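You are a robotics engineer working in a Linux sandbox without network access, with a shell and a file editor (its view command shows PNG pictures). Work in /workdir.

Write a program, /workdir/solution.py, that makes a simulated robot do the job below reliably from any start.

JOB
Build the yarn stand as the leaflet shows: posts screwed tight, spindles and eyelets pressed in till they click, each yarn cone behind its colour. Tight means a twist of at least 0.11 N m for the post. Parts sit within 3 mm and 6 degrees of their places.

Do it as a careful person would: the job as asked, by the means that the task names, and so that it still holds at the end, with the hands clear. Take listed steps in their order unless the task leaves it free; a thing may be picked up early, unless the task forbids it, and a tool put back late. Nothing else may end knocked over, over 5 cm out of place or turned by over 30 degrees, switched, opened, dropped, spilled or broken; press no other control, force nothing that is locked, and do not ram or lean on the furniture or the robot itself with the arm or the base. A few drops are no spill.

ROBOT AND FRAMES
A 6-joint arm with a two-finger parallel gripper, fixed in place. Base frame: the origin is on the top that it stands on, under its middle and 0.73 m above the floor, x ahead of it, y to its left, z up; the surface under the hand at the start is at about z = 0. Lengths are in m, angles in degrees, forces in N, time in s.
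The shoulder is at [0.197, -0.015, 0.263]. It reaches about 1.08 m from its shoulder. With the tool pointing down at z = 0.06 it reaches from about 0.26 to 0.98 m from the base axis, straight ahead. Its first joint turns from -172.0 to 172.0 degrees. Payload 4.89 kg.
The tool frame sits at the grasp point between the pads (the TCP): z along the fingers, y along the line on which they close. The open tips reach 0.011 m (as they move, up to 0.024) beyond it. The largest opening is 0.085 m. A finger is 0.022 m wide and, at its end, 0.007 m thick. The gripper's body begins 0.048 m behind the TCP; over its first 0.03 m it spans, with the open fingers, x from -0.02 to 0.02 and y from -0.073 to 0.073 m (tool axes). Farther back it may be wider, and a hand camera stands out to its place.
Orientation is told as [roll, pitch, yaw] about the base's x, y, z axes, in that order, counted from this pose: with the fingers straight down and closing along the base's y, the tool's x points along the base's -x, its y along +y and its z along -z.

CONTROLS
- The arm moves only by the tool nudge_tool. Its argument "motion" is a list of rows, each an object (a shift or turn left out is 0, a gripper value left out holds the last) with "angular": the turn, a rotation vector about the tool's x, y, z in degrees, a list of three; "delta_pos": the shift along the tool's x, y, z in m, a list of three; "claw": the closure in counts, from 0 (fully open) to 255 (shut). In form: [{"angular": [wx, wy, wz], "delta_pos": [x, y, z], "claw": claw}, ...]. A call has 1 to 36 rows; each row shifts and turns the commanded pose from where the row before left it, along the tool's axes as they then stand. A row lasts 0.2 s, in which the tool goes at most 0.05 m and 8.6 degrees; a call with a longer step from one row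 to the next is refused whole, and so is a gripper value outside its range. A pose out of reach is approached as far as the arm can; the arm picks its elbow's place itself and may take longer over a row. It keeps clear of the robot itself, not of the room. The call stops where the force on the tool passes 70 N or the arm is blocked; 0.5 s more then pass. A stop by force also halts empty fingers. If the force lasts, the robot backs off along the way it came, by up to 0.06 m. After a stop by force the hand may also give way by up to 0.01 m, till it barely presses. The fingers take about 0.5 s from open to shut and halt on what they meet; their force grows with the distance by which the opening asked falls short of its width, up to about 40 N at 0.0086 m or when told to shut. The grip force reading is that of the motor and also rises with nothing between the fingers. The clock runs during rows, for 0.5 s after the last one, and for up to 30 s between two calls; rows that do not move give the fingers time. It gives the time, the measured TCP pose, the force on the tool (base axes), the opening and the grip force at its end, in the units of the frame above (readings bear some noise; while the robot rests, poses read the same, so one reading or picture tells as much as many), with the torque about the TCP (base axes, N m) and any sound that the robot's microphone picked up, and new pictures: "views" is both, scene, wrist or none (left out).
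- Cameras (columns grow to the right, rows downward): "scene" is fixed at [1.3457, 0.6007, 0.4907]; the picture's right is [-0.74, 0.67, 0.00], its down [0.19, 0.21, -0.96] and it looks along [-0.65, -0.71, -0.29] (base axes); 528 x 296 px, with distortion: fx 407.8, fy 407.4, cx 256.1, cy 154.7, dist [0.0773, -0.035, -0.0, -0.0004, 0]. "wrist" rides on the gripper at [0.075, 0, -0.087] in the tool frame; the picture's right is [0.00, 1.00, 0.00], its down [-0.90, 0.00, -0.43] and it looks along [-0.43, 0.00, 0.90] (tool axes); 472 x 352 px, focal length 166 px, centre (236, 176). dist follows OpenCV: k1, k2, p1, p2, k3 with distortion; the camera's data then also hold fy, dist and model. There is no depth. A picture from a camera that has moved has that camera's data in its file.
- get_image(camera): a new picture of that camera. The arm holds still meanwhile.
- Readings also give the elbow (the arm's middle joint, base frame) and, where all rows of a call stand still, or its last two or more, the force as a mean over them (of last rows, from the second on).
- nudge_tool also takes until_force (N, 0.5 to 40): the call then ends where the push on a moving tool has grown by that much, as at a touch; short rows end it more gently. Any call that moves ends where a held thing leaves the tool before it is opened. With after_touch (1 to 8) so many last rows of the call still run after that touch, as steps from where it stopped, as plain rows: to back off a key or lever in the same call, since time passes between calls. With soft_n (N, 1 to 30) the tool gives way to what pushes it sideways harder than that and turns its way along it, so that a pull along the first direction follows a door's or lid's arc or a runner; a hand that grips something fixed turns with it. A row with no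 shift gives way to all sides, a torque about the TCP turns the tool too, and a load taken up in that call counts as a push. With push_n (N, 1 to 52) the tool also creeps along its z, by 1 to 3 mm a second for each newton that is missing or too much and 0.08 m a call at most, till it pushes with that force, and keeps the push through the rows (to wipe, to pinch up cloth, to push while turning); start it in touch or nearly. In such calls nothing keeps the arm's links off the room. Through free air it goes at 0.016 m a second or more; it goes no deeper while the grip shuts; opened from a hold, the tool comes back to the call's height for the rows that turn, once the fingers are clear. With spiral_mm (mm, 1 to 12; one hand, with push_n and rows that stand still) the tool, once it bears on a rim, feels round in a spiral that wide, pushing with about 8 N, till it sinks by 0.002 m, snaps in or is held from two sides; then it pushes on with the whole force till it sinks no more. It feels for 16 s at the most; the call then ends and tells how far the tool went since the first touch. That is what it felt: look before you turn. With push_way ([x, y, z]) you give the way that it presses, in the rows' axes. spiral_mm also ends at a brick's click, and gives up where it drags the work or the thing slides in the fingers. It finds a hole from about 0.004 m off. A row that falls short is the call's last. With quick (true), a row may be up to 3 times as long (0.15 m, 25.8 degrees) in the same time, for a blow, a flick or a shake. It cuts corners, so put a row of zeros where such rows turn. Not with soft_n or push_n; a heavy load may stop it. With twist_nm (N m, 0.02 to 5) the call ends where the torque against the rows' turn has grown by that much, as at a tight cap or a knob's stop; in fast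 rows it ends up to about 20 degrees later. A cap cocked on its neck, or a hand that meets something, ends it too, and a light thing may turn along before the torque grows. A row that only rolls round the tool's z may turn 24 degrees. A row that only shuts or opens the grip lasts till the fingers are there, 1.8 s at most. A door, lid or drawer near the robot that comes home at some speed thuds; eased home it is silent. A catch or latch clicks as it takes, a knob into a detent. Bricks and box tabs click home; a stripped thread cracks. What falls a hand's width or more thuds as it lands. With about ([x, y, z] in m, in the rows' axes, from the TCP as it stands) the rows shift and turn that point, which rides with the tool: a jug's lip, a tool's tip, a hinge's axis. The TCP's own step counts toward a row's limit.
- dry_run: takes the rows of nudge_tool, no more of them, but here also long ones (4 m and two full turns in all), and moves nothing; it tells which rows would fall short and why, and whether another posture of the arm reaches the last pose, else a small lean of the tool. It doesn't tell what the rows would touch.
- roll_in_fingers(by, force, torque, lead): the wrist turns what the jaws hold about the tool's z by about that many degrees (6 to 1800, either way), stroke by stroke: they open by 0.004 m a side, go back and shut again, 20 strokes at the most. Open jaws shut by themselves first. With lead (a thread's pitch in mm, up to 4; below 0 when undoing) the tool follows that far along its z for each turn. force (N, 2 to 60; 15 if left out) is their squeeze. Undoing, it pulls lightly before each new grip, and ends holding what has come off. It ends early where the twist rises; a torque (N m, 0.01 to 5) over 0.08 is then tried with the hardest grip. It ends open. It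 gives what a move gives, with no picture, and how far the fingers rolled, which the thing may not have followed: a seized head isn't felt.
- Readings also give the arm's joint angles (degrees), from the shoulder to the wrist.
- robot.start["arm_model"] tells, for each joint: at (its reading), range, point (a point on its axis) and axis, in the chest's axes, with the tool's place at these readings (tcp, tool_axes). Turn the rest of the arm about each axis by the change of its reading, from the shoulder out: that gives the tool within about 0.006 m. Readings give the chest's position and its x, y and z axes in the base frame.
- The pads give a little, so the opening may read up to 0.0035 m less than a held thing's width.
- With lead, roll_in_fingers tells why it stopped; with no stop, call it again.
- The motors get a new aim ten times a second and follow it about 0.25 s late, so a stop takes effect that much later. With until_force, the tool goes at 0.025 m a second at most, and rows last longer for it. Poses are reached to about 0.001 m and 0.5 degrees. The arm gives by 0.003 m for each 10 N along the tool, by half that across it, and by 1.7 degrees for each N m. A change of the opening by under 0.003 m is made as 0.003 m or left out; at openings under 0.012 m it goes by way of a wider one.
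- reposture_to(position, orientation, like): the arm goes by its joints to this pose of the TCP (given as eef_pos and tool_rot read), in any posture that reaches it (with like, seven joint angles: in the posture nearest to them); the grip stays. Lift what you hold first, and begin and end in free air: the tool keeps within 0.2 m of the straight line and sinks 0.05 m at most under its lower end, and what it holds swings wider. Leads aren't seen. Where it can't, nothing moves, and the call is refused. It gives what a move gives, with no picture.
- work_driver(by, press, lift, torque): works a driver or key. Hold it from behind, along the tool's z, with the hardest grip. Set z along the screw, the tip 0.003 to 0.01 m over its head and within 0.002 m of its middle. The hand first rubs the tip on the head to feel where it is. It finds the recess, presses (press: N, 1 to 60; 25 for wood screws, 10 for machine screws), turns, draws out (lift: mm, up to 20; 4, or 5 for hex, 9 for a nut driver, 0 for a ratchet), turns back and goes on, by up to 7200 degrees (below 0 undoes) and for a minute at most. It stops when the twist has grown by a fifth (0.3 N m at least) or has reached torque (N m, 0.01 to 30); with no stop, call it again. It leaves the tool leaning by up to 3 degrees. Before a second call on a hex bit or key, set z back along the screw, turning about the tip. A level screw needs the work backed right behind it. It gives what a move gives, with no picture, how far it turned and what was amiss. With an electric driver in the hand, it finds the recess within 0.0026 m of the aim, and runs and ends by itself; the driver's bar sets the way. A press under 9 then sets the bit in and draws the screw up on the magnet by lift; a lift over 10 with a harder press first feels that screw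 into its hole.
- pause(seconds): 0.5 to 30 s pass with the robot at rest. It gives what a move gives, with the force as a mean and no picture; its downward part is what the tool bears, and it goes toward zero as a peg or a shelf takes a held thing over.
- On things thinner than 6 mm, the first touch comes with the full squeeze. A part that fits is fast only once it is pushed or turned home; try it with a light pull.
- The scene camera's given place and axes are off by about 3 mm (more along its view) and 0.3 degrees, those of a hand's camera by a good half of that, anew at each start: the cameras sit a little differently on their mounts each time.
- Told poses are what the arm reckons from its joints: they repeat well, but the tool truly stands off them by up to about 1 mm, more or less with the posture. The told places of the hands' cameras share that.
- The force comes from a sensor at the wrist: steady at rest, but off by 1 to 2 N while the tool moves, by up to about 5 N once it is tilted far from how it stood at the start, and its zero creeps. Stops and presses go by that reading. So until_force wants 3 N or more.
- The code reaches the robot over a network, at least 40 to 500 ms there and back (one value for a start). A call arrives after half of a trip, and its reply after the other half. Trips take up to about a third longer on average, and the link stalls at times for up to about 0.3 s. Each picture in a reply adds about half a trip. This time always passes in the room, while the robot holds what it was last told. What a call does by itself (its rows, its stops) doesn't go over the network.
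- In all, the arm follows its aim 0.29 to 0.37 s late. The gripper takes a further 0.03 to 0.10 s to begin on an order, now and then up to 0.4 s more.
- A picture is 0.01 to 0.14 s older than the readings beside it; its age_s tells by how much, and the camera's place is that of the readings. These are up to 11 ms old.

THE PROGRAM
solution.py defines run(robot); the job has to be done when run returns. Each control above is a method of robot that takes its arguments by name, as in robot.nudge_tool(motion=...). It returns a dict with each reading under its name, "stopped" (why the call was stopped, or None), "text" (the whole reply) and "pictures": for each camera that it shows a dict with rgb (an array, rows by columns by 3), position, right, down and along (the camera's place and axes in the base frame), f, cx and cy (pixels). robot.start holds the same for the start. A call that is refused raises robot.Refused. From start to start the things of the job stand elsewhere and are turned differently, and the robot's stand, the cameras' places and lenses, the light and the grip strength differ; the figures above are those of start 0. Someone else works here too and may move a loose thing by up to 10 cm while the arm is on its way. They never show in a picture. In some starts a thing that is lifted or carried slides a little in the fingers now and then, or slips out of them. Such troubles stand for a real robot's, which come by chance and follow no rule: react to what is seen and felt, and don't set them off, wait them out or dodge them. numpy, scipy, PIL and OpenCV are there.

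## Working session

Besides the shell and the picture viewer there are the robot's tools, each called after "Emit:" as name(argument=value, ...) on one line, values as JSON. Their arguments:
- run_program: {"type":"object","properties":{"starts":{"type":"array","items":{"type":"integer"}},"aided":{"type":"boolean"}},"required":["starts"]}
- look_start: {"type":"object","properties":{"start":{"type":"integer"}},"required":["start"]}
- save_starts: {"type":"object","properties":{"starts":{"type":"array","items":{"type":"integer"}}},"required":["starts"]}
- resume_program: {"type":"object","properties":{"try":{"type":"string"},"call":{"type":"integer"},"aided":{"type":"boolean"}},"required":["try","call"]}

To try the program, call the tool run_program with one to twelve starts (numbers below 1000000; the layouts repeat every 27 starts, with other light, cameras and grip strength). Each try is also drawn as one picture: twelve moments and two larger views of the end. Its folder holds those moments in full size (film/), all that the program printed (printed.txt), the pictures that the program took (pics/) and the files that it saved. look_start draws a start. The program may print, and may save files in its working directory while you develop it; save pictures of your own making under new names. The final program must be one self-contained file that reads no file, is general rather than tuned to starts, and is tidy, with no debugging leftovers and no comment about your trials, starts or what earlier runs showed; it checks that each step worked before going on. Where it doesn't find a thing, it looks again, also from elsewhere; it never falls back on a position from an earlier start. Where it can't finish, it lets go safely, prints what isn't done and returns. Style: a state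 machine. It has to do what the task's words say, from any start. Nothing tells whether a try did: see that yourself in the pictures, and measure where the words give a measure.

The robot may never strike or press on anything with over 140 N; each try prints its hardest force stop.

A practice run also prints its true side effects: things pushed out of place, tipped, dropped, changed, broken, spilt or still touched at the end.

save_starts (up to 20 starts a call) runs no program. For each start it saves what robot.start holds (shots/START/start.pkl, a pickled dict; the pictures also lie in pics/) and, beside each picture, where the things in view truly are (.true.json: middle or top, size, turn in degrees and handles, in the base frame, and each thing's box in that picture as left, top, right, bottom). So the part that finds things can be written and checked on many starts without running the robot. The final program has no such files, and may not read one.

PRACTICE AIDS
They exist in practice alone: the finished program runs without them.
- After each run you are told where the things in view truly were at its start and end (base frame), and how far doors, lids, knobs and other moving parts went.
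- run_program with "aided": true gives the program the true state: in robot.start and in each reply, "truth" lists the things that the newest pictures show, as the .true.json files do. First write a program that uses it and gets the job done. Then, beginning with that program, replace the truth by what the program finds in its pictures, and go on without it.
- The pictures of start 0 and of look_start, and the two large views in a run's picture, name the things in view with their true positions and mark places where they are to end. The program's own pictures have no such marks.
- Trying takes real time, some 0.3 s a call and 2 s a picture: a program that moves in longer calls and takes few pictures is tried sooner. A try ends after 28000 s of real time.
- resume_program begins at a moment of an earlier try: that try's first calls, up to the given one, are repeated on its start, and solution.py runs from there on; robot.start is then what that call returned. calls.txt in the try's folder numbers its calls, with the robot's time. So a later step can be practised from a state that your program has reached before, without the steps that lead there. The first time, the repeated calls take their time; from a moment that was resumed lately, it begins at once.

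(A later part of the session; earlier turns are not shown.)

```bash
cd /workdir; sed -n 612,900p runs/030_start31/log.txt | cut -c1-190
```

```text
   #108 built in guide bar q 0.89 [ 0.3  -0.49  0.08  0.02 -0.01 -0.09] err [-0.05 -0.6  -0.08]
 812.3 INSERT 
   in hand 0.73 0.74 0.74 0
   #109 hand eyelet q 0.73 [ 0.12  0.11  0.19  0.   -0.02 -0.  ] err [-352.86  184.71  185.6 ]
   #109 base base q 0.77 [-0.09 -0.08  0.    0.   -0.    0.04]  
   #109 built in guide bar q 0.81 [-0.25  0.11  0.04  0.07  0.04 -0.05] err [-0.27 -0.34 -0.03]
   line up [-0.08  0.27]   line up [-0.23 -0.38]   line up [ 1.02 -0.23]
   probe [0. 0.] height 7.6 miss [ 0.22 -0.13] [ 0.5 -0.8  0.6]
   probe [0. 0.] height 1.6 miss [-0.03  0.42] [-0.6  0.5  4. ]
 821.3 PRESS 
   press 4.0 z 1.9 [-1.7  1.6 11.3] False
   press 6.5 z 1.8 [-3.1  2.3 18.1] False
   ! 825.0 snap None
   press 9.0 z 0.6 [-1.1  0.3 20.1] True
 826.1 CHECK 
   #110 base base q 0.83 [ 0.33  0.04 -0.   -0.   -0.   -0.05]  
   #110 check eyelet q 0.83 [-0.44 -0.18  0.55  0.14 -0.74 -0.  ] err [-352.5   184.77  165.14]
 829.1 NEXT_STEP 
 829.1 FIND eyelet at -105 mm from the middle of the base
   grasp value -0.0066 tilt 21 op 0.042 roll 165 span 0.813
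   route 2+5 rows of 18, room 0.031 ends 0.012
   route 2+5 rows of 18, room 0.031 ends 0.012
   #111 refit eyelet q 0.71 [-0.48  0.43  0.01  0.    0.    0.  ] err [ 0.54  0.08 -0.13]
 836.4 TAKE 
   #112 refit eyelet q 0.72 [0.37 0.02 0.03 0.   0.   0.  ] err [ 0.22  0.25 -0.11]
   grasp miss [ 0.37 -0.43  5.68]
   gripped 0.0000 of 0.0220 29.5 [-2.64  1.5  13.98] [ 0.08 -0.04  0.04]
   TROUBLE the fingers did not close on the eyelet
 845.5 RETRY 
 845.5 FIND eyelet at -105 mm from the middle of the base
   route 5+1 rows of 34, room 0.040 ends 0.012
   route 1+1 rows of 17, room 0.040 ends 0.012
   route 1+1 rows of 6, room 0.040 ends 0.012
   route 1+1 rows of 6, room 0.040 ends 0.012
   route 1+1 rows of 7, room 0.040 ends 0.012
   route 1+1 rows of 5, room 0.040 ends 0.012
   found eyelet 0.67(0.867 -0.599) 0.36(0.878 -0.571) 0.35(0.840 -0.531) 0.33(0.855 -0.544) 0.18(1.227 -0.545) 0.00(0.451 -0.633)X
   grasp value -0.0068 tilt 21 op 0.042 roll -15 span 0.814
   route 1+5 rows of 15, room 0.035 ends 0.012
   route 1+5 rows of 15, room 0.035 ends 0.012
   #119 refit eyelet q 0.61 [-0.42  0.66 -0.03  0.    0.    0.  ] err [-0.19  0.16 -0.05]
 879.4 TAKE 
   #120 refit eyelet q 0.72 [0.69 0.18 0.   0.   0.   0.  ] err [ 0.5  -0.02 -0.04]
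   grasp miss [-0.51 -0.66  4.31]
   gripped 0.0000 of 0.0220 29.6 [-4.36  2.13 14.31] [-0.02  0.01  0.04]
   TROUBLE the fingers did not close on the eyelet
 888.2 RETRY 
 888.2 FIND eyelet at -105 mm from the middle of the base
   route 5+1 rows of 18, room 0.040 ends 0.012
   route 1+1 rows of 17, room 0.040 ends 0.012
   route 1+1 rows of 6, room 0.040 ends 0.012
   route 1+1 rows of 6, room 0.040 ends 0.012
   route 1+1 rows of 7, room 0.040 ends 0.012
   route 1+1 rows of 5, room 0.040 ends 0.012
   found eyelet 0.62(0.867 -0.599) 0.40(0.884 -0.577) 0.36(0.854 -0.546) 0.33(0.870 -0.562) 0.32(0.836 -0.527) 0.20(1.230 -0.543)
   grasp value -0.0067 tilt 21 op 0.042 roll -15 span 0.814
   route 1+5 rows of 15, room 0.035 ends 0.012
   route 1+5 rows of 15, room 0.035 ends 0.012
   #127 refit eyelet q 0.70 [-0.26  0.1  -0.02  0.    0.    0.  ] err [ 0.72 -0.35 -0.03]
 918.6 TAKE 
   #128 refit eyelet q 0.69 [ 0.03  0.2  -0.06  0.    0.    0.  ] err [ 0.84 -0.19 -0.1 ]
   grasp miss [ 0.05 -2.09  4.67]
   #129 refit eyelet q 0.73 [ 0.4   0.32 -0.06  0.    0.    0.  ] err [ 1.34 -0.11 -0.16]
   grasp miss [-1.06 -0.87  5.13]
   gripped 0.0000 of 0.0220 29.9 [-4.41  1.46 12.57] [ 0.18 -0.05  0.09]
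   TROUBLE the fingers did not close on the eyelet
 929.8 RETRY 
 929.8 FIND eyelet at -105 mm from the middle of the base
   route 5+1 rows of 18, room 0.040 ends 0.012
   route 1+1 rows of 17, room 0.040 ends 0.012
   route 1+1 rows of 6, room 0.040 ends 0.012
   route 1+1 rows of 6, room 0.040 ends 0.012
   route 1+1 rows of 7, room 0.040 ends 0.012
   route 1+1 rows of 5, room 0.040 ends 0.012
   found eyelet 0.63(0.867 -0.600) 0.38(0.879 -0.572) 0.36(0.865 -0.551) 0.32(0.836 -0.527) 0.23(1.229 -0.544) 0.18(0.840 -0.608)
   grasp value -0.0068 tilt 21 op 0.042 roll -15 span 0.814
   route 1+5 rows of 15, room 0.035 ends 0.012
   route 1+5 rows of 15, room 0.035 ends 0.012
   #136 refit eyelet q 0.60 [-0.3   0.47 -0.02  0.    0.    0.  ] err [ 0.79 -0.21 -0.04]
 960.2 TAKE 
   #137 refit eyelet q 0.74 [ 0.44  0.25 -0.03  0.    0.    0.  ] err [ 1.29 -0.21 -0.08]
   grasp miss [ 0.19 -1.27  4.35]
   #138 refit eyelet q 0.73 [ 0.03  0.01 -0.04  0.    0.    0.  ] err [ 1.32 -0.22 -0.12]
   grasp miss [-0.14 -0.86  4.49]
   gripped 0.0000 of 0.0220 29.4 [-1.63  2.19 11.53] [ 0.04 -0.06  0.03]
   TROUBLE the fingers did not close on the eyelet
 970.4 RETRY 
 970.4 FIND eyelet at -105 mm from the middle of the base
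   route 5+1 rows of 18, room 0.040 ends 0.012
   route 1+1 rows of 17, room 0.040 ends 0.012
   route 1+1 rows of 6, room 0.040 ends 0.012
   route 1+1 rows of 6, room 0.040 ends 0.012
   route 1+1 rows of 7, room 0.040 ends 0.012
   route 1+1 rows of 5, room 0.040 ends 0.012
   found eyelet 0.62(0.867 -0.600) 0.37(0.878 -0.569) 0.35(0.850 -0.543) 0.32(0.836 -0.527) 0.19(1.227 -0.546) 0.00(0.449 -0.639)X
   grasp value -0.0070 tilt 21 op 0.042 roll -15 span 0.814
   route 1+5 rows of 15, room 0.035 ends 0.012
   route 1+5 rows of 15, room 0.035 ends 0.012
   #145 refit eyelet q 0.65 [-0.49  0.4  -0.04  0.    0.    0.  ] err [-0.21 -0.38 -0.2 ]
1000.8 TAKE 
   #146 refit eyelet q 0.72 [0.47 0.26 0.01 0.   0.   0.  ] err [ 0.32 -0.4  -0.19]
   grasp miss [-0.34 -1.59  4.97]
   #147 refit eyelet q 0.75 [ 0.07  0.06 -0.03  0.    0.    0.  ] err [ 0.41 -0.37 -0.22]
   grasp miss [-0.83 -1.41  4.99]
   gripped 0.0000 of 0.0220 29.9 [-3.25  1.06 12.39] [0.09 0.02 0.07]
   TROUBLE the fingers did not close on the eyelet
1011.9 RETRY 
1011.9 FIND eyelet at -105 mm from the middle of the base
   route 5+1 rows of 18, room 0.040 ends 0.012
   route 1+1 rows of 17, room 0.040 ends 0.012
   route 1+1 rows of 6, room 0.040 ends 0.012
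   route 1+1 rows of 6, room 0.040 ends 0.012
   route 1+1 rows of 7, room 0.040 ends 0.012
   route 1+1 rows of 5, room 0.040 ends 0.012
   found eyelet 0.65(0.868 -0.598) 0.39(0.880 -0.581) 0.36(0.858 -0.581) 0.35(0.870 -0.564) 0.32(0.836 -0.527) 0.19(0.840 -0.607)
   grasp value -0.0066 tilt 21 op 0.042 roll -15 span 0.814
   route 1+5 rows of 15, room 0.036 ends 0.012
   route 1+5 rows of 15, room 0.036 ends 0.012
   #154 refit eyelet q 0.61 [-0.37  0.29 -0.03  0.    0.    0.  ] err [0.02 0.01 0.  ]
1042.7 TAKE 
   #155 refit eyelet q 0.74 [ 0.26  0.15 -0.03  0.    0.    0.  ] err [ 0.32  0.   -0.03]
   grasp miss [-0.34 -1.79  4.1 ]
   #156 refit eyelet q 0.77 [ 0.01  0.25 -0.01  0.    0.    0.  ] err [ 0.45  0.22 -0.04]
   grasp miss [-0.27 -1.5   4.51]
   gripped 0.0000 of 0.0220 30.3 [-5.51  1.87 12.13] [0.12 0.02 0.05]
   TROUBLE the fingers did not close on the eyelet
1054.0 RETRY 
1054.0 FIND eyelet at -105 mm from the middle of the base
   route 5+1 rows of 18, room 0.040 ends 0.012
   route 1+1 rows of 17, room 0.040 ends 0.012
   route 1+1 rows of 6, room 0.040 ends 0.012
   route 1+1 rows of 6, room 0.040 ends 0.012
   route 1+1 rows of 7, room 0.040 ends 0.012
   route 1+1 rows of 5, room 0.040 ends 0.012
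   found eyelet 0.65(0.869 -0.599) 0.38(0.879 -0.581) 0.33(0.858 -0.551) 0.32(0.836 -0.527) 0.21(1.229 -0.543) 0.17(0.838 -0.605)
   grasp value -0.0068 tilt 21 op 0.042 roll -15 span 0.815
   route 1+5 rows of 15, room 0.036 ends 0.012
   route 1+5 rows of 15, room 0.036 ends 0.012
   #163 refit eyelet q 0.68 [-0.39  0.53 -0.03  0.    0.    0.  ] err [ 0.48 -0.16 -0.09]
1083.8 TAKE 
   #164 refit eyelet q 0.76 [ 0.15 -0.07 -0.02  0.    0.    0.  ] err [ 0.57 -0.29 -0.1 ]
   grasp miss [-0.59 -1.9   4.67]
   #165 refit eyelet q 0.78 [-0.06  0.17 -0.01  0.    0.    0.  ] err [ 0.6  -0.11 -0.11]
   grasp miss [-0.12 -1.18  5.18]
   ! 1089.6 None stopped in row 1: the force on the tool passed its limit at 70 N (the readings are from after the stop); the commanded pose is now the measured one
   gripped 0.0000 of 0.0220 29.8 [-1.53  0.49  2.31] [ 0.19 -0.09  0.07]
   TROUBLE the fingers did not close on the eyelet
1093.3 RETRY 
1093.3 FIND eyelet at -105 mm from the middle of the base
   route 5+1 rows of 18, room 0.040 ends 0.012
   route 1+1 rows of 17, room 0.040 ends 0.012
   route 1+1 rows of 6, room 0.040 ends 0.012
   route 1+1 rows of 6, room 0.040 ends 0.012
   route 1+1 rows of 7, room 0.040 ends 0.012
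   route 1+1 rows of 5, room 0.040 ends 0.012
   found eyelet 0.58(0.868 -0.599) 0.39(0.879 -0.572) 0.35(0.851 -0.544) 0.32(0.836 -0.527) 0.09(0.632 -0.555)X 0.00(0.239 -0.603)X
   leads 0.47(0.717 -0.657) 0.39(0.801 -0.663) 0.38(0.815 -0.679) 0.35(0.705 -0.629) 0.29(0.868 -0.599) 0.28(0.497 -0.147)
   route 1+5 rows of 15, room 0.034 ends 0.012
   route 5+1 rows of 30, room 0.033 ends 0.012
   route 1+5 rows of 23, room 0.027 ends 0.012
   examined 0.25 0.20 0.20 lean 92 [ 720.72 -650.52   15.72]
   #172 examine eyelet q 0.25 [0. 0. 0. 0. 0. 0.] err [-147.28  -52.52   -4.28]
   #173 examine eyelet q 0.25 [0. 0. 0. 0. 0. 0.] err [-147.28  -52.52   -4.28]
   #174 examine eyelet q 0.25 [0. 0. 0. 0. 0. 0.] err [-147.28  -52.52   -4.28]
   route 5+4 rows of 8, room 0.030 ends 0.012
   route 4+2 rows of 46, room 0.027 ends 0.010
   route 2+1 rows of 46, room 0.032 ends 0.010
   examined 0.05 0.43 0.44 lean 72 [ 805.29 -677.77   16.15]
   #175 examine eyelet q 0.44 [0. 0. 0. 0. 0. 0.] err [-62.71 -79.77  -3.85]
   #176 examine eyelet q 0.44 [0. 0. 0. 0. 0. 0.] err [-62.71 -79.77  -3.85]
   #177 examine eyelet q 0.44 [0. 0. 0. 0. 0. 0.] err [-62.71 -79.77  -3.85]
   route 1+4 rows of 47, room 0.035 ends 0.012
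   route 4+4 rows of 47, room 0.033 ends 0.012
   examined 0.45 0.47 0.46 lean 78 [ 796.13 -687.69   18.21]
   #178 examine eyelet q 0.47 [0. 0. 0. 0. 0. 0.] err [-71.87 -89.69  -1.79]
   #179 examine eyelet q 0.47 [0. 0. 0. 0. 0. 0.] err [-71.87 -89.69  -1.79]
   #180 examine eyelet q 0.47 [0. 0. 0. 0. 0. 0.] err [-71.87 -89.69  -1.79]
   route 4+6 rows of 14, room 0.035 ends 0.012
   route 6+2 rows of 17, room 0.032 ends 0.012
   route 2+5 rows of 5, room 0.032 ends 0.012
   examined 0.27 0.11 lean 91 [ 691.36 -653.43   15.46]
   #181 examine eyelet q 0.27 [0. 0. 0. 0. 0. 0.] err [-176.64  -55.43   -4.54]
   #182 examine eyelet q 0.27 [0. 0. 0. 0. 0. 0.] err [-176.64  -55.43   -4.54]
   #183 examine eyelet q 0.27 [0. 0. 0. 0. 0. 0.] err [-176.64  -55.43   -4.54]
   grasp value -0.0064 tilt 21 op 0.042 roll -15 span 0.815
   route 5+5 rows of 21, room 0.039 ends 0.012
   route 5+5 rows of 21, room 0.039 ends 0.012
   #184 refit eyelet q 0.63 [-0.16  0.29 -0.03  0.    0.    0.  ] err [ 0.24 -0.68 -0.1 ]
1241.7 TAKE 
   #185 refit eyelet q 0.76 [ 0.18  0.32 -0.01  0.    0.    0.  ] err [ 0.56 -0.49 -0.11]
   grasp miss [-0.38 -1.7   4.98]
   #186 refit eyelet q 0.76 [-0.11 -0.09 -0.03  0.    0.    0.  ] err [ 0.42 -0.51 -0.14]
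   grasp miss [-0.64 -1.18  5.01]
   ! 1248.5 None stopped in row 1: the force on the tool passed its limit at 70 N (the readings are from after the stop); the commanded pose is now the measured one
   gripped 0.0181 of 0.0220 0.5 [-0.58  1.04  0.9 ] [ 0.03 -0.06  0.05]
1251.0 CARRY 
   placing value 0.0157
   route 7+1 rows of 20, room 0.038 ends 0.012
   route 7+1 rows of 20, room 0.038 ends 0.012
   in hand 0.04 0.05 0.05 0
   #187 hand eyelet q 0.04 [ 0.14 -0.    0.18 -0.   -0.03 -0.  ] err [-405.65  231.9   265.89]
   #187 base base q 0.71 [ 0.36  1.41 -0.   -0.    0.    0.07]  
   #187 built in guide bar q 0.75 [ 0.54  0.43 -0.11 -0.05 -0.03  0.13] err [ 0.93  0.11 -0.14]
1256.6 INSERT 
   in hand 0.05 0.14 0.23 0.1
   #188 hand eyelet q 0.23 [-13.6    0.03   3.42   0.01  38.09  -0.  ] err [-408.31  227.43  187.26]
   #188 base base q 0.74 [ 0.06 -0.09  0.   -0.    0.   -0.05]  
   #188 built in guide bar q 0.76 [-0.28  0.72 -0.11 -0.15 -0.02  0.1 ] err [ 1.2   0.7  -0.25]
   line up [0.6  1.87]   line up [0.5  0.87]   line up [-0.4   0.97]
   probe [0. 0.] height 0.0 miss [-0.4   0.57] [-0.8  0.2 -0.1]
1264.5 PRESS 
   press 4.0 z -2.4 [-0.1 -0.1  0.5] False
   press 6.5 z -4.1 [0.3 1.  0.5] False
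   press 9.0 z -5.3 [-0.2  0.9  4.7] False
   press 11.5 z -5.4 [-0.4  2.   9.6] False
   press 14.0 z -5.6 [-0.6  3.6 17.7] False
   press 16.5 z -5.6 [-0.8  3.1 22.6] False
   press 19.0 z -5.7 [-1.5  5.2 30.2] False
   press 21.5 z -5.7 [-1.8  6.7 37.8] False
   press 24.0 z -5.7 [-1.8 10.  44.5] False
   press 26.5 z -5.8 [-3.6 13.1 52.2] False
1279.0 CHECK 
   #189 base base q 0.68 [ 0.47 -0.2  -0.    0.   -0.    0.03]  
   #189 check eyelet q 0.22 [ 0.03 -0.12 -0.37  0.17  0.17 -0.  ] err [-402.05  234.08  163.77]
   route 1+1 rows of 26, room 0.033 ends 0.012
   #190 base base q 0.88 [-0.4  -0.47  0.    0.    0.    0.02]  
   #190 check eyelet q 0.24 [-1.1  -0.01  1.44 -0.01 -0.46  0.  ] err [-403.67  233.23  165.57]
   route 1+1 rows of 23, room 0.040 ends 0.012
   #191 base base q 0.71 [ 0.17 -0.18  0.   -0.    0.   -0.03]  
   #191 check eyelet q 0.23 [-1.16  0.03  1.51  0.04 -0.6   0.  ] err [-403.72  232.97  165.65]
   TROUBLE the eyelet is not at its place
1294.9 RETRY 
1294.9 FIND eyelet at -105 mm from the middle of the base
   route 1+1 rows of 7, room 0.040 ends 0.012
   route 1+1 rows of 17, room 0.040 ends 0.012
   route 1+1 rows of 6, room 0.040 ends 0.012
   route 1+1 rows of 6, room 0.040 ends 0.012
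   route 1+1 rows of 7, room 0.040 ends 0.012
   route 1+1 rows of 5, room 0.040 ends 0.012
   found eyelet 0.61(0.869 -0.599) 0.38(0.886 -0.576) 0.33(0.871 -0.559) 0.32(0.836 -0.528) 0.32(0.862 -0.581) 0.20(1.230 -0.543)
   leads 0.38(0.544 -0.533) 0.31(0.869 -0.599) 0.30(0.516 -0.161) 0.27(0.540 -0.519) 0.24(0.720 -0.661) 0.23(0.662 -0.541)
   route 1+2 rows of 13, room 0.038 ends 0.012
   route 2+1 rows of 7, room 0.035 ends 0.012
   route 1+3 rows of 25, room 0.030 ends 0.012
   examined 0.31 0.31 0.15 lean 91 [ 554.2  -527.6    30.18]
   #198 examine eyelet q 0.31 [0. 0. 0. 0. 0. 0.] err [-313.8    70.4    10.18]
   #199 examine eyelet q 0.31 [0. 0. 0. 0. 0. 0.] err [-313.8    70.4    10.18]
   #200 examine eyelet q 0.31 [0. 0. 0. 0. 0. 0.] err [-313.8    70.4    10.18]
   route 3+4 rows of 38, room 0.032 ends 0.012
   route 4+1 rows of 7, room 0.038 ends 0.012
   examined 0.66 0.67 0.67 lean 11 [ 869.78 -599.     20.6 ]
   #201 examine eyelet q 0.67 [0. 0. 0. 0. 0. 0.] err [ 1.78 -1.    0.6 ]
   #202 examine eyelet q 0.67 [0. 0. 0. 0. 0. 0.] err [ 1.78 -1.    0.6 ]
   #203 examine eyelet q 0.67 [0. 0. 0. 0. 0. 0.] err [ 1.78 -1.    0.6 ]
   grasp value -0.0008 tilt 23 op 0.042 roll 128 span 0.813
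   route 2+5 rows of 9, room 0.040 ends 0.012
   route 2+5 rows of 9, room 0.040 ends 0.012
   #204 refit eyelet q 0.68 [ 0.89 -0.25  0.21 -1.02 -2.69 -0.  ] err [ 1.31 -0.94  0.73]
1373.5 TAKE 
   ! 1376.8 None row 3 (row 3: joint 3 at its end (1 is at the shoulder); short by 0.006 m and 0.0 degrees)
   TROUBLE the fingers met something on their way down
1376.8 RETRY 
1379.2 FIND eyelet at -105 mm from the middle of the base
   grasp value -0.0031 tilt 21 op 0.042 roll 149 span 0.813
   route 5+5 rows of 8, room 0.040 ends 0.012
   route 5+5 rows of 8, room 0.040 ends 0.012
   #205 refit eyelet q 0.63 [ 0.13 -0.47  0.11 -1.31 -0.4  -0.  ] err [ 1.22 -0.69  0.8 ]
1384.2 TAKE 
   #206 refit eyelet q 0.63 [ 0.76 -0.43  0.   -1.31 -2.38 -0.  ] err [ 0.92 -0.4   0.74]
   grasp miss [-1.22  0.75  0.95]
   #207 refit eyelet q 0.66 [ 0.26 -0.22 -0.06 -0.66 -0.88 -0.  ] err [ 0.83 -0.27  0.66]
   grasp miss [-1.57  0.92  0.79]
   ! 1390.1 None row 1 (row 1: joint 3 at its end (1 is at the shoulder); short by 0.003 m and 0.0 degrees)
   gripped 0.0213 of 0.0220 39.6 [-0.85 -0.66  0.17] [ 0.1  -0.15  0.07]
1394.1 CARRY 
   placing value 0.0102
   route 6+1 rows of 16, room 0.034 ends 0.012
   route 6+1 rows of 16, room 0.034 ends 0.012
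   in hand 0.65 0.69 0.69 0
   #208 hand eyelet q 0.65 [ 0.48  0.15  0.17  0.   -0.04  0.  ] err [ 1.14 -0.31  0.66]
   #208 base base q 0.83 [ 0.07  0.33 -0.   -0.    0.    0.11]  
   #208 built in guide bar q 0.73 [ 0.64 -1.68  0.12 -0.   -0.03 -0.15] err [ 0.32 -0.54 -0.12]
1398.9 INSERT 
   in hand 0.64 0.68 0.72 0
   #209 hand eyelet q 0.64 [ 0.19  0.12  0.1  -0.   -0.07 -0.  ] err [ 0.54 -0.32  0.2 ]
   #209 base base q 0.84 [-0.13 -0.24 -0.    0.   -0.    0.13]  
   #209 built in guide bar q 0.77 [-0.47 -0.02 -0.04  0.04 -0.   -0.2 ] err [-0.29 -0.31 -0.16]
   line up [-1.53 -0.53]   line up [-0.58  0.33]   line up [-0.18 -0.57]
   probe [0. 0.] height 8.1 miss [-0.78  0.13] [0.2 0.1 0.3]
```

```bash
cd /workdir; sed -n 350,400p runs/030_start40/log.txt | cut -c1-190; cat runs/030_start40/printed.txt | tail -30
```

```text
   #61 check cone holder q 0.72 [-0.46 -0.61  0.2   0.31 -0.22  0.  ] err [ 0.4  -0.62  0.19]
 557.1 NEXT_STEP 
 557.1 FIND white yarn cone at +105 mm from the middle of the base
   grasp value 0.0223 tilt 0 op 0.060 roll -5 span 0.789
   route 3+2 rows of 18, room 0.040 ends 0.012
   grasp value 0.0223 tilt 0 op 0.060 roll -5 span 0.789
   route 3+2 rows of 18, room 0.040 ends 0.012
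   route 3+2 rows of 18, room 0.040 ends 0.012
   #62 refit yarn cone q 0.68 [ 0.06  0.82 -0.01  0.    0.    0.  ] err [ 0.81 -0.45 -0.19]
 564.1 TAKE 
   #63 refit yarn cone q 0.60 [-0.39 -0.18 -0.04  0.    0.    0.  ] err [ 0.39 -0.41 -0.23]
   grasp miss [ 1.11 -0.19 -1.12]
   gripped 0.0416 of 0.0405 24.5 [-0.17  0.45  0.31] [-0.06  0.    0.02]
 572.5 CARRY 
   placing value 0.0193
   route 6+2 rows of 25, room 0.027 ends 0.012
   route 6+2 rows of 25, room 0.027 ends 0.012
   in hand 0.65 0.66 0.66 0
   #64 hand yarn cone q 0.65 [ 0.32 -0.18  0.22  0.   -0.17 -0.  ] err [-0.48 -0.33  0.05]
   #64 base base q 0.79 [-0.93  0.18  0.   -0.    0.    0.12]  
 579.7 INSERT 
   in hand 0.69 0.69 0.69 0
   #65 hand yarn cone q 0.69 [ 0.32 -0.18  0.24 -0.   -0.17  0.  ] err [-0.3  -0.31  0.57]
   #65 base base q 0.84 [ 0.21  0.11 -0.    0.   -0.    0.01]  
   line up [0.11 0.03]   line up [ 0.01 -0.07]   line up [ 0.11 -0.07]
   probe [0. 0.] height 52.5 miss [-0.49  0.23] [ 0.   0.7 -0.4]
 589.0 LOWER 
   ! 593.4 None stopped in row 4: the force on the tool passed its limit at 70 N (the readings are from after the stop); the commanded pose is now the measured one
   lowered height 0.5 [-0.3  0.7  1.7] [-0.04 -0.03  0.01]
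 593.4 CHECK 
   #66 base base q 0.84 [-0.13 -0.28  0.    0.    0.    0.  ]  
   #66 check yarn cone q 0.75 [-0.67 -0.3   0.82  0.11 -0.64  0.  ] err [-0.1   0.15  0.73]
 596.2 NEXT_STEP 
 596.2 FIND red yarn cone at +35 mm from the middle of the base
   grasp value 0.0218 tilt 0 op 0.060 roll 88 span 0.670
   route 2+2 rows of 12, room 0.029 ends 0.012
   grasp value 0.0218 tilt 0 op 0.060 roll 88 span 0.670
   route 2+2 rows of 12, room 0.029 ends 0.012
   route 2+2 rows of 12, room 0.029 ends 0.012
   #67 refit yarn cone q 0.76 [-0.4   0.33 -0.13  0.    0.    0.  ] err [ 0.48 -0.41 -0.09]
 601.4 TAKE 
   #68 refit yarn cone q 0.73 [ 0.11 -0.41 -0.03  0.    0.    0.  ] err [ 0.07 -0.3  -0.12]
   grasp miss [0.83 0.5  0.26]
   gripped 0.0419 of 0.0405 25.1 [-0.47  0.6  -0.04] [-0.12 -0.01  0.  ]
 610.4 CARRY 
   placing value 0.0226
   route 6+1 rows of 16, room 0.027 ends 0.012
   route 6+1 rows of 16, room 0.027 ends 0.012
   in hand 0.75 0.76 0.00 0
   #69 hand yarn cone q 0.75 [ 0.92 -0.11 -0.13  0.07 -0.5   0.  ] err [-0.78  0.18  0.19]
   #69 base base q 0.80 [-0.02  0.45 -0.    0.   -0.   -0.05]  
The yarn stand is built.
```

```bash
cd /workdir; cat dev/src/a_geometry.py dev/src/b_shapes.py
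```

```text
"""Builds the yarn stand: posts, spindles, cone holders, yarn cones, guide bar, eyelets.

Every part is found with the hand camera by fitting a model of its shape to the edges in the
pictures. A state machine takes the parts through find, grasp, carry, fit and check, in the
order of the leaflet. Lengths are in m, angles in degrees, forces in N.
"""
import heapq
import pickle  # DBG
from dataclasses import dataclass, replace
from enum import Enum, auto
from functools import cached_property, lru_cache
from itertools import product, zip_longest

import cv2
import numpy as np
from scipy.spatial.distance import cdist
from scipy.spatial.transform import Rotation

X, Y, Z = np.eye(3)


# ---------------------------------------------------------------- geometry

def unit(v):
    v = np.asarray(v, float)
    return v / np.maximum(np.linalg.norm(v, axis=-1, keepdims=True), 1e-12)


def turn(axis, degrees):
    return Rotation.from_rotvec(np.asarray(axis, float) * degrees, degrees=True).as_matrix()


def swing(a, b):
    """The least rotation that takes direction a to direction b."""
    axis = np.cross(a, b)
    if np.linalg.norm(axis) < 1e-9:
        axis = np.cross(a, [0.6, 0.8, 0.1])
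    return turn(unit(axis), angle(a, b))


def angle(a, b):
    return float(np.degrees(np.arccos(np.clip(unit(a) @ unit(b), -1, 1))))


def wrap(degrees):
    return (degrees + 180) % 360 - 180


def ramp(x, zero, one):
    return np.clip((x - zero) / (one - zero), 0, 1)


class Pose:
    """A rigid placement; calling it maps points from its own frame to the outer one."""

    def __init__(self, p=(0, 0, 0), R=np.eye(3)):
        self.p, self.R = np.array(p, float), np.array(R, float)

    def __call__(self, points):
        return np.asarray(points, float) @ self.R.T + self.p

    def __matmul__(self, other):
        return Pose(self(other.p), self.R @ other.R)

    @property
    def axis(self):
        return self.R[:, 2]

    def inverse(self):
        return Pose(-self.p @ self.R, self.R.T)

    def local(self, points):
        return (np.asarray(points, float) - self.p) @ self.R

    def shifted(self, shift):
        return Pose(self.p + shift, self.R)

    def stepped(self, step):
        """Shifted by step[:3] and turned by step[3:] (radians), both along its own axes."""
        return self @ Pose(step[:3], Rotation.from_rotvec(step[3:]).as_matrix())

    def step_to(self, other):
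        return np.r_[self.local(other.p), Rotation.from_matrix(self.R.T @ other.R).as_rotvec()]


def distance_between(a, b):
    """How far apart two poses of the hand are, with a turn counted by how far it moves the hand's sides."""
    step = a.step_to(b)
    return np.linalg.norm(step[:3]) + 0.1 * np.linalg.norm(step[3:])


def box_distance(points, low, high):
    """Signed distance of points from an axis-aligned box."""
    d = np.maximum(np.asarray(low) - points, points - np.asarray(high))
    return np.linalg.norm(np.maximum(d, 0), axis=-1) + np.minimum(d.max(axis=-1), 0)


def box_blocks(points, eye, low, high):
    """Which points an axis-aligned box hides from the eye."""
    way = eye - points
    way = np.where(np.abs(way) < 1e-9, 1e-9, way)
    a, b = (np.asarray(low) - points) / way, (np.asarray(high) - points) / way
    enter, leave = np.minimum(a, b).max(axis=-1), np.maximum(a, b).min(axis=-1)
    return (enter < leave) & (leave > 0.004) & (enter < 1)


def circle(centre, radius, count):
    """Points and tangents of a level circle."""
    t = (np.arange(count) + 0.5) * 2 * np.pi / count
    out = np.stack([np.cos(t), np.sin(t), 0 * t], axis=1)
    return np.asarray(centre) + radius * out, np.cross(Z, out)


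def line(a, b, spacing):
    """Points and tangents of a straight edge."""
    a, b = np.asarray(a, float), np.asarray(b, float)
    count = max(2, int(round(np.linalg.norm(b - a) / spacing)))
    t = (np.arange(count)[:, None] + 0.5) / count
    return a + t * (b - a), np.tile(unit(b - a), (count, 1))


def rectangle(low, high, z, spacing, corner=0.0):
    (x0, y0), (x1, y1) = low[:2], high[:2]
    return ([line((x0 + corner, y, z), (x1 - corner, y, z), spacing) for y in (y0, y1)]
            + [line((x, y0 + corner, z), (x, y1 - corner, z), spacing) for x in (x0, x1)])


def joined(pieces):
    return tuple(np.concatenate(column) for column in zip(*pieces))


# ---------------------------------------------------------------- the parts of the kit

class Round:
    """A solid of revolution about z, with its foot at the origin."""

    def __init__(self, name, outline, rims):
        self.name = name
        self.radii, self.heights = np.array(outline, float).T
        self.radius, self.height = self.radii.max(), self.heights[-1]
        self.middle = self.height / 2 * Z
        self.rims = joined([circle((0, 0, h), r, int(np.clip(r * 2600, 12, 40))) for r, h in rims])
        levels = np.unique(np.r_[self.heights, np.arange(0, self.height, 0.012)])
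        self.skin = np.concatenate([circle((0, 0, h), self.radius_at(h), 8)[0] for h in levels])

    def radius_at(self, h):
        return np.interp(h, self.heights, self.radii)

    def distance(self, points):
        h = points[..., 2]
        side = np.hypot(points[..., 0], points[..., 1]) - self.radius_at(h)
        end = np.maximum(-h, h - self.height)
        outside = np.hypot(np.maximum(side, 0), np.maximum(end, 0))
        return outside + np.minimum(np.maximum(side, end), 0)

    def blocks(self, points, eye):
        way = unit(eye - points)
        nearest = np.sum((Z * self.height / 2 - points) * way, axis=1)
        reach = self.height / 2 + self.radius
        along = np.maximum(nearest[:, None] + np.linspace(-reach, reach, 48), 0.002)
        samples = points[:, None] + along[..., None] * way[:, None]
        return self.distance(samples).min(axis=1) < -0.0004

    def edges(self, eye):
        """Points and tangents of the rims and of the outline that show from the eye."""
        pieces = [self.rims]
        away, bearing = np.hypot(eye[0], eye[1]), np.arctan2(eye[1], eye[0])
        for r0, r1, h0, h1 in zip(self.radii, self.radii[1:], self.heights, self.heights[1:]):
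            cosine = (r0 + (r1 - r0) / max(h1 - h0, 1e-6) * (eye[2] - h0)) / max(away, 1e-6)
            if h1 - h0 < 0.005 or abs(cosine) > 0.95:
                continue
            for side in (bearing + np.arccos(cosine), bearing - np.arccos(cosine)):
                out = np.array([np.cos(side), np.sin(side), 0])
                spacing = max(0.003, self.height / 28)
                pieces.append(line(r0 * out + h0 * Z, r1 * out + h1 * Z, spacing))
        points, tangents = joined(pieces)
        shows = ~self.blocks(points, eye)
        return points[shows], tangents[shows]


class Box:
    """A block between two corners."""

    def __init__(self, low, high):
        self.low, self.high = np.array(low), np.array(high)

    def distance(self, points):
        return box_distance(points, self.low, self.high)

    def blocks(self, points, eye):
        return box_blocks(points, eye, self.low + 0.0005, self.high - 0.0005)


class Board(Box):
    """A flat box with marks on its top face, which lies at z = 0."""

    def __init__(self, name, low, high, marks=(), spacing=0.012):
        super().__init__(low, high)
        self.name, self.middle = name, (self.low + self.high) / 2
        _, self.radius, self.height = (self.high - self.low) * [1, 0.5, 1]
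        self.lines = joined(rectangle(low, high, 0, spacing) + list(marks)
                            + rectangle(low, high, low[2], 1.5 * spacing))
        self.skin = np.concatenate([joined(rectangle(low, high, z, 0.007))[0] for z in (low[2], 0)])

    def edges(self, eye):
        shows = ~self.blocks(self.lines[0], eye)
        return self.lines[0][shows], self.lines[1][shows]


def nearest(points, solids):
    """The distance of each point from the nearest of some shapes at their poses."""
    return np.min([shape.distance(pose.local(points)) for shape, pose in solids], axis=0)


def ground_height(points, ground):
    """The height of the topmost of some level boxes under each point."""
    heights = np.zeros(points.shape[:-1])
    for box, pose in ground:
        local = pose.local(points) * [1, 1, 0] + box.high[2] * Z
        heights = np.maximum(heights, (box.distance(local) < 1e-6) * pose(local)[..., 2])
    return heights


def has_fallen(pose):
    return angle(pose.axis, Z) > 40


def resting(shape, R, place):
    """The pose of a shape in that attitude on a level top, with its middle over the place."""
    lowest = (shape.skin @ R.T)[:, 2].min()
    return Pose(place - (R @ shape.middle) * [1, 1, 0] - lowest * Z, R)


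POST_PLACES = (0.168, -0.168)                   # along the base and the bar, from their middle
CONE_PLACES = (0.105, 0.035, -0.035, -0.105)
LABEL_OFFSET = 0.050                            # from the row of holes to the colour labels
EYELET_PIN = 0.0088                             # the length of an eyelet under its head
MAT_TOP, RACK_TOP, BASE_TOP = 0.008, 0.020, 0.030

BASE = Board(
    'base', (-0.1905, -0.043, -0.022), (0.1905, 0.067, 0),
    [circle((u, 0, 0), 0.004, 12) for u in CONE_PLACES]
    + [circle((u, 0, 0), 0.003, 10) for u in POST_PLACES]
    + [side for u in CONE_PLACES for side in rectangle(
        (u - 0.0305, LABEL_OFFSET - 0.012), (u + 0.0305, LABEL_OFFSET + 0.012), 0, 0.004, 0.003)],
    spacing=0.02)
BAR = Board(
    'guide bar', (-0.185, -0.015, -0.014), (0.185, 0.015, 0),
    [circle((u, 0, 0), 0.0063, 18) for u in CONE_PLACES]
    + [circle((u, 0, 0), 0.005, 14) for u in POST_PLACES], spacing=0.008)
POST = Round(
    'post', [(0.003, 0), (0.003, 0.0085), (0.0102, 0.0086), (0.0101, 0.1485), (0.0048, 0.1486),
             (0.0048, 0.1655), (0.0035, 0.1668)],
    [(0.0102, 0.0086), (0.010, 0.1483), (0.0048, 0.1488), (0.0035, 0.1668)])
SPINDLE = Round(
    'spindle', [(0.004, 0), (0.004, 0.0109), (0.0059, 0.011), (0.0059, 0.0885), (0.0035, 0.094)],
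    [(0.0059, 0.011), (0.0035, 0.094)])
HOLDER = Round(
    'cone holder', [(0.022, 0), (0.022, 0.008), (0.0133, 0.0081), (0.0099, 0.038)],
    [(0.022, 0.001), (0.022, 0.008), (0.0098, 0.038), (0.0066, 0.038)])
CONE = Round(
    'yarn cone', [(0.0265, 0), (0.0272, 0.0045), (0.0236, 0.0405), (0.0188, 0.077), (0.0101, 0.0771),
                  (0.0094, 0.0847)],
    [(0.0272, 0.0045), (0.0185, 0.077), (0.0094, 0.0847), (0.0078, 0.0847)])
EYELET = Round(
    'eyelet', [(0.006, 0), (0.006, 0.0087), (0.0109, 0.0088), (0.0109, 0.0168), (0.0092, 0.019)],
    [(0.006, 0), (0.0027, 0), (0.0109, 0.0088), (0.0109, 0.0168), (0.0092, 0.019), (0.0028, 0.019)])


# ---------------------------------------------------------------- the hand

FULL_OPENING = 0.0851
DOWN = np.diag([-1.0, 1.0, -1.0])
CAMERA_MOUNT = Pose((0.075, 0, -0.087), np.array([[0, 1, 0], [-0.9026, 0, -0.4305],
                                                  [-0.4305, 0, 0.9026]]).T)


def tip_reach(opening):
    """How far the fingertips lie beyond the TCP."""
    sine = opening / 0.110 - 0.115
    return 0.055 * np.sqrt(1 - sine ** 2) - 0.0305


BODY_BOXES = [((-0.020, -0.040, -0.100), (0.020, 0.040, -0.048)),        # the palm
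              ((-0.030, -0.030, -0.130), (0.030, 0.030, -0.098)),
              ((-0.038, -0.016, -0.130), (0.038, 0.016, -0.098)),
              ((-0.052, -0.018, -0.116), (-0.028, 0.018, -0.079)),
              ((0.030, -0.012, -0.126), (0.075, 0.012, -0.100)),        # the camera and its bracket
              ((0.068, -0.030, -0.116), (0.101, 0.030, -0.080))]


def finger_boxes(opening):
    """Boxes in the tool frame that cover the fingers and their links, the tips first."""
    tip, inner = tip_reach(opening), opening / 2
    boxes = []
    for half, near, far, z0, z1 in ((0.011, inner, inner + 0.008, tip - 0.020, tip),
                                    (0.011, inner, inner + 0.013, tip - 0.040, tip - 0.020),
                                    (0.008, inner + 0.002, inner + 0.043, -0.055, tip - 0.040),
                                    (0.019, inner + 0.002, inner + 0.016, -0.055, tip - 0.049),
                                    (0.019, 0.010, 0.068 + 0.06 * opening, -0.095, -0.045)):
        boxes += [((-half, near, z0), (half, far, z1)), ((-half, -far, z0), (half, -near, z1))]
    return boxes


def lattice(low, high, spacing=np.inf):
    """Points all through a box, its corners among them."""
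    steps = [np.linspace(a, b, int((b - a) / spacing) + 2) for a, b in zip(low, high)]
    return np.array(np.meshgrid(*steps)).reshape(3, -1).T


def centred(grip, height):
    """A part's pose in the tool's frame, after the fingers have closed on it at that height."""
    hinge = grip @ Pose(height * Z)
    across = Y * np.sign(hinge.R[1, 1])
    axis = unit(hinge.axis * [1, 0, 1])
    hinge = Pose(hinge.p * [1, 0, 1], np.array([np.cross(across, axis), across, axis]).T)
    return hinge @ Pose(-height * Z)
```

```bash
cd /workdir; cat dev/src/e_arm.py; cat dev/src/z_debug.py
```

```text
# ---------------------------------------------------------------- the arm

SHOULDER = np.array([0.06, 0, 0.263])
UPPER_ARM, FOREARM = 0.425, 0.392
SHORTEST_SPAN, LONGEST_SPAN = 0.15, 0.815       # from the shoulder to the forearm's end
ROLL_LIMIT = 166                                # of the last joint
GIVE = 0.0003                                   # of the arm along the tool, for each newton


def wrist_frame(tool):
    """The middle of the wrist, the axes of its first two joints, and the end of the forearm."""
    wrist = tool.p - 0.242 * tool.axis
    x, y, _ = wrist - SHOULDER
    first = np.arctan2(y, x) - np.arcsin(min(0.134 / np.hypot(x, y), 1))
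    side = np.array([-np.sin(first), np.cos(first), 0])
    out = unit(np.cross(tool.axis, side))
    return wrist, side, out, wrist - 0.1 * out - 0.127 * side


def posture(tool):
    """The first and the last joint angle, and the arm's span, at a tool pose."""
    _, side, out, end = wrist_frame(tool)
    ahead = -tool.R[:, 0]
    last = np.arctan2(np.cross(out, ahead) @ tool.axis, out @ ahead)
    return np.degrees(np.arctan2(-side[0], side[1])), np.degrees(last), np.linalg.norm(end - SHOULDER)


def link_balls(tool):
    """Centres and radii of balls that cover the arm at a tool pose, from the hand to the shoulder."""
    wrist, side, out, end = wrist_frame(tool)
    span, way = np.linalg.norm(end - SHOULDER), unit(end - SHOULDER)
    along = min((UPPER_ARM ** 2 - FOREARM ** 2 + span ** 2) / (2 * span), UPPER_ARM)
    elbow = SHOULDER + along * way + np.sqrt(UPPER_ARM ** 2 - along ** 2) * np.cross(way, side)
    links = [(tool.p - 0.135 * tool.axis, wrist, 0.040, 6), (wrist - 0.025 * tool.axis, wrist, 0.043, 2),
             (wrist, wrist - 0.125 * out, 0.043, 5), (end + 0.1 * side, end - 0.025 * side, 0.045, 5),
             (end, elbow, 0.045, 10), (elbow - 0.02 * side, elbow + 0.15 * side, 0.07, 4),
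             (elbow + 0.13 * side, SHOULDER + 0.15 * side, 0.07, 9)]
    return (np.concatenate([np.linspace(a, b, count) for a, b, _, count in links]),
            np.concatenate([[radius] * count for _, _, radius, count in links]))


def overreach(tool):
    """By how much a pose is too far from the shoulder, or too near to it."""
    span = posture(tool)[2]
    return max(span - LONGEST_SPAN, SHORTEST_SPAN - span, 0)


def reachable(tool):
    return abs(posture(tool)[1]) < ROLL_LIMIT and not overreach(tool)


def within_reach(tool):
    """The pose, moved towards or away from the robot as far as it takes to be reached."""
    outward = unit((tool.p - SHOULDER) * [1, 1, 0])
    for _ in range(80):
        span = posture(tool)[2]
        if SHORTEST_SPAN < span < LONGEST_SPAN:
            break
        tool = tool.shifted(outward * (0.005 if span <= SHORTEST_SPAN else -0.005))
    return tool


def pointing(position, yaw, axis=-Z):
    return Pose(position, swing(-Z, axis) @ turn(Z, yaw) @ DOWN)


def yaw_of(tool):
    ahead = swing(tool.axis, -Z) @ -tool.R[:, 0]
    return np.degrees(np.arctan2(ahead[1], ahead[0]))


def between(a, b, stride=0.045, twist=8.0):
    """Poses on the way from a to b, turning the way round that the last joint allows."""
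    (first_a, last_a, _), (first_b, last_b, _) = posture(a), posture(b)
    spin = wrap(first_b - first_a) - (last_b - last_a)
    spin += wrap(yaw_of(b) - yaw_of(a) - spin)
    count = int(max(np.linalg.norm(b.p - a.p) / stride,
                    (abs(spin) + 1.3 * angle(a.axis, b.axis)) / twist)) + 1
    return [pointing(a.p + t * (b.p - a.p), yaw_of(a) + t * spin, unit(a.axis + t * (b.axis - a.axis)))
            for t in np.arange(1, count + 1) / count]


def rows_through(poses):
    steps = [a.step_to(b) for a, b in zip(poses, poses[1:])]
    return [{'delta_pos': s[:3].round(6).tolist(), 'angular': np.degrees(s[3:]).round(4).tolist()}
            for s in steps]


class Arm:
    """Moves the arm, and keeps its readings and the pose that it is commanded to (the aim)."""

    def __init__(self, robot):
        self.robot, self.camera, self.clicked = robot, Camera(), False
        self.read(robot.start)
        self.aim = self.pose
        self.shots = 0  # DBG

    def read(self, reply):
        attitude = Rotation.from_euler('xyz', reply['tool_rot'], degrees=True).as_matrix()
        self.pose = Pose(reply['eef_pos'], attitude @ DOWN)
        self.force = np.array(reply.get('mean force', reply['wrist_force']))
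        self.torque = np.array(reply['ft_torque'])
        self.opening, self.roll = reply['opening'], reply['joint angles'][-1]
        self.stopped = reply['stopped'] or reply.get('out of reach, approached as far as the arm can')
        self.lost_hold = 'left the tool' in (self.stopped or '')
        self.clicked |= any(sound in str(reply.get('heard')) for sound in ('snap', 'click'))
        self.time, self.squeeze = reply['time'], reply['grasp_force']  # DBG
        if reply.get('heard') or (self.stopped and 'asked' not in self.stopped): print('   !', self.time, reply.get('heard'), self.stopped)  # DBG

    def look(self):
        reply = self.robot.get_image(camera='wrist')
        view = View(reply['pictures']['wrist'], self.opening, self.camera)
        self.shots += 1  # DBG
        view.number, view.truth = self.shots, reply.get('truth')  # DBG
        return view

    def follow(self, poses, opening=None, **options):
        """Runs through the poses, one row each. Tells whether it got to the end."""
        for first in range(0, len(poses), 36):
            part = poses[first:first + 36]
            rows = rows_through([self.aim] + part)
            if opening is not None:
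                rows[0]['claw'] = self.claw(opening)
            self.read(self.robot.nudge_tool(motion=rows, **options))
            if self.stopped:
                self.aim = self.pose
                return False
            self.aim = part[-1]
        return True

    def move(self, goal, stride=0.045, **options):
        return self.follow(between(self.aim, goal, stride), **options)

    def feel(self, shift, force, stride=0.005):
        """Shifts the tool until it meets that force. Tells whether it met something."""
        start = self.aim
        if self.move(start.shifted(shift), stride, until_force=force):
            return False
        if 'force on the tool changed' in self.stopped:
            way = unit(shift)
            self.aim = start.shifted(way * ((self.pose.p - start.p) @ way))
        return True

    def ease_aim(self, share=0.3):
        """In free air: draws the aim towards the measured pose, so that it can't drift away."""
        step = self.aim.step_to(self.pose)
        self.aim = self.pose if np.linalg.norm(step[:3]) > 0.004 else self.aim.stepped(share * step)

    def rest(self):
        self.read(self.robot.pause(seconds=0.5))

    def grip(self, opening):
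        self.read(self.robot.nudge_tool(motion=[{'claw': self.claw(opening)}]))

    @staticmethod
    def claw(opening):
        return int(np.clip(round(255 * (1 - opening / FULL_OPENING)), 0, 255))

    def can_follow(self, route):
        """Tells whether the arm could run through these poses, as far as its own build goes."""
        every = len(route) // 30 + 1
        poses = [self.aim] + route[every - 1:-1:every] + route[-1:]
        try:
            reply = self.robot.dry_run(motion=rows_through(poses))
        except self.robot.Refused:
            print('   dry run refused', __import__('traceback').format_exc()[-200:])  # DBG
            return True
        if reply.get('would fall short'): print('   dry run', reply['text'][:300])  # DBG
        return not reply.get('would fall short')
# DBG
# DBG
np.set_printoptions(precision=2, suppress=True, linewidth=200)  # DBG
NOTES = []  # DBG
def note(arm, label, view, shape, pose, quality, prior=None):  # DBG
    if pose is None: return print('  ', label, 'nothing')  # DBG
    d = (prior or pose).step_to(pose) * [1000, 1000, 1000, 57.3, 57.3, 57.3]  # DBG
    true = [np.array(t['centre']) for t in view.truth or [] if t['name'].endswith(shape.name)]  # DBG
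    mid = pose(Z * shape.height / 2 * (1 if isinstance(shape, Round) else -1))  # DBG
    err = min(((mid - t) * 1000 for t in true), key=np.linalg.norm, default='')  # DBG
    print(f'   #{view.number} {label} {shape.name} q {quality:.2f}', d, 'err' * len(true[:1]), err)  # DBG
    NOTES.append((view.number, label, shape.name, pose.p, pose.R, quality, view.opening, Pose().step_to(arm.camera.error), (prior or pose).p, (prior or pose).R, view.truth))  # DBG
def save_notes(job):  # DBG
    pickle.dump({'notes': NOTES, 'gains': job.arm.camera.gains}, open('notes.pkl', 'wb'))  # DBG
IDS = {0: (0.127, -0.63, 0.324), 1: (0.543, 0.191, 0.29), 2: (0.445, -0.239, 0.345), 3: (0.483, 0.06, 0.322), 4: (0.425, -0.238, 0.3), 5: (0.222, -0.5, 0.264), 6: (0.429, -0.406, 0.34), 7: (0.534, -0.055, 0.315), 8: (0.295, -0.538, 0.26), 9: (0.513, -0.251, 0.317), 10: (0.168, -0.516, 0.328), 11: (0.516, -0.32, 0.337), 12: (0.13, -0.527, 0.294), 13: (0.588, 0.057, 0.311), 14: (0.485, -0.202, 0.304), 15: (0.554, -0.264, 0.35), 16: (0.448, 0.056, 0.335), 17: (0.438, -0.082, 0.318), 18: (0.443, -0.461, 0.297), 19: (0.235, -0.484, 0.325), 20: (0.512, -0.333, 0.292), 21: (0.43, -0.105, 0.276), 22: (0.253, -0.53, 0.309), 23: (0.511, -0.335, 0.352), 24: (0.574, -0.036, 0.333), 25: (0.49, -0.085, 0.32), 26: (0.32, -0.289, 0.312)}  # DBG
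MODES = {}  # DBG
def mode(job):  # DBG
    p = np.array(job.arm.robot.start['eef_pos']); s = min(IDS, key=lambda k: np.linalg.norm(p - IDS[k]))  # DBG
    return MODES.get(s, '') if np.linalg.norm(p - IDS[s]) < 0.002 else ''  # DBG
RNG = np.random.default_rng(int(__import__('time').time() * 1e6) % 2 ** 31)  # DBG
LETTER = {POST: 'p', SPINDLE: 's', HOLDER: 'h', CONE: 'c', BAR: 'b', EYELET: 'e'}  # DBG
def debug_steps(job):  # DBG
    m = mode(job)  # DBG
    return [s for s in job.steps if not m or LETTER[s.shape] in m.lower()]  # DBG
FLUNG = []  # DBG
def debug_state(job, state):  # DBG
    arm, bench, thing = job.arm, job.bench, job.thing  # DBG
    if state is State.CARRY and LETTER[thing.shape].upper() in mode(job) and FLUNG.count(job.step) < (3 if thing.shape is BAR else 1):  # DBG
        FLUNG.append(job.step); seat = bench.base @ job.step.seat  # DBG
        spin = plan_placing(seat, thing.shape, job.grip, job.grasp.opening, job.obstacles_at_seat(), arm.roll) or Pose()  # DBG
        route = plan_route(arm.aim, within_reach((seat @ spin @ job.grip.inverse()).shifted(0.11 * Z)), job.load(), bench.obstacles(thing))  # DBG
        n = int(RNG.integers(6, 12) + 3 * (thing.shape is BAR))  # DBG
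        if route:  # DBG
            rows = rows_through([arm.aim] + route[:n])  # DBG
            rows[-2]['claw'] = arm.claw(job.grasp.width + 0.012)  # DBG
            arm.read(arm.robot.nudge_tool(motion=rows)); arm.aim = arm.pose  # DBG
            arm.grip(job.grasp.width + 0.012); arm.rest()  # DBG
            print('   FLUNG after', n, 'of', len(route), 'at', (arm.pose @ job.grip).p * 1000)  # DBG
            arm.lost_hold = True; job.require_hold()  # DBG
    return state  # DBG
UP = []  # DBG
def debug_upturned(bench):  # DBG
    if 'u' in mode(bench) and not UP:  # DBG
        UP.append(1); return True  # DBG
def debug_skip(job):  # DBG
    if job.step.attempts < ATTEMPTS: return False  # DBG
    bad = job.steps[0]; job.steps = [s for s in job.steps if s is not bad]  # DBG
    print('   SKIPPED', bad)  # DBG
    gone = {POST: (BAR, EYELET), BAR: (EYELET,)}.get(bad.shape, ())  # DBG
    same = {SPINDLE: (HOLDER, CONE), HOLDER: (CONE,)}.get(bad.shape, ())  # DBG
    job.steps = [s for s in job.steps if s.shape not in gone and not (s.shape in same and s.place == bad.place)]  # DBG
    return True  # DBG
import builtins  # DBG
def print(*a, **k):  # DBG
    with open('log.txt', 'a') as f: builtins.print(*a, **k, file=f)  # DBG
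    if str(a[0] if a else '').startswith(('The yarn', 'Stopped', '   SKIP')): builtins.print(*a)  # DBG
```

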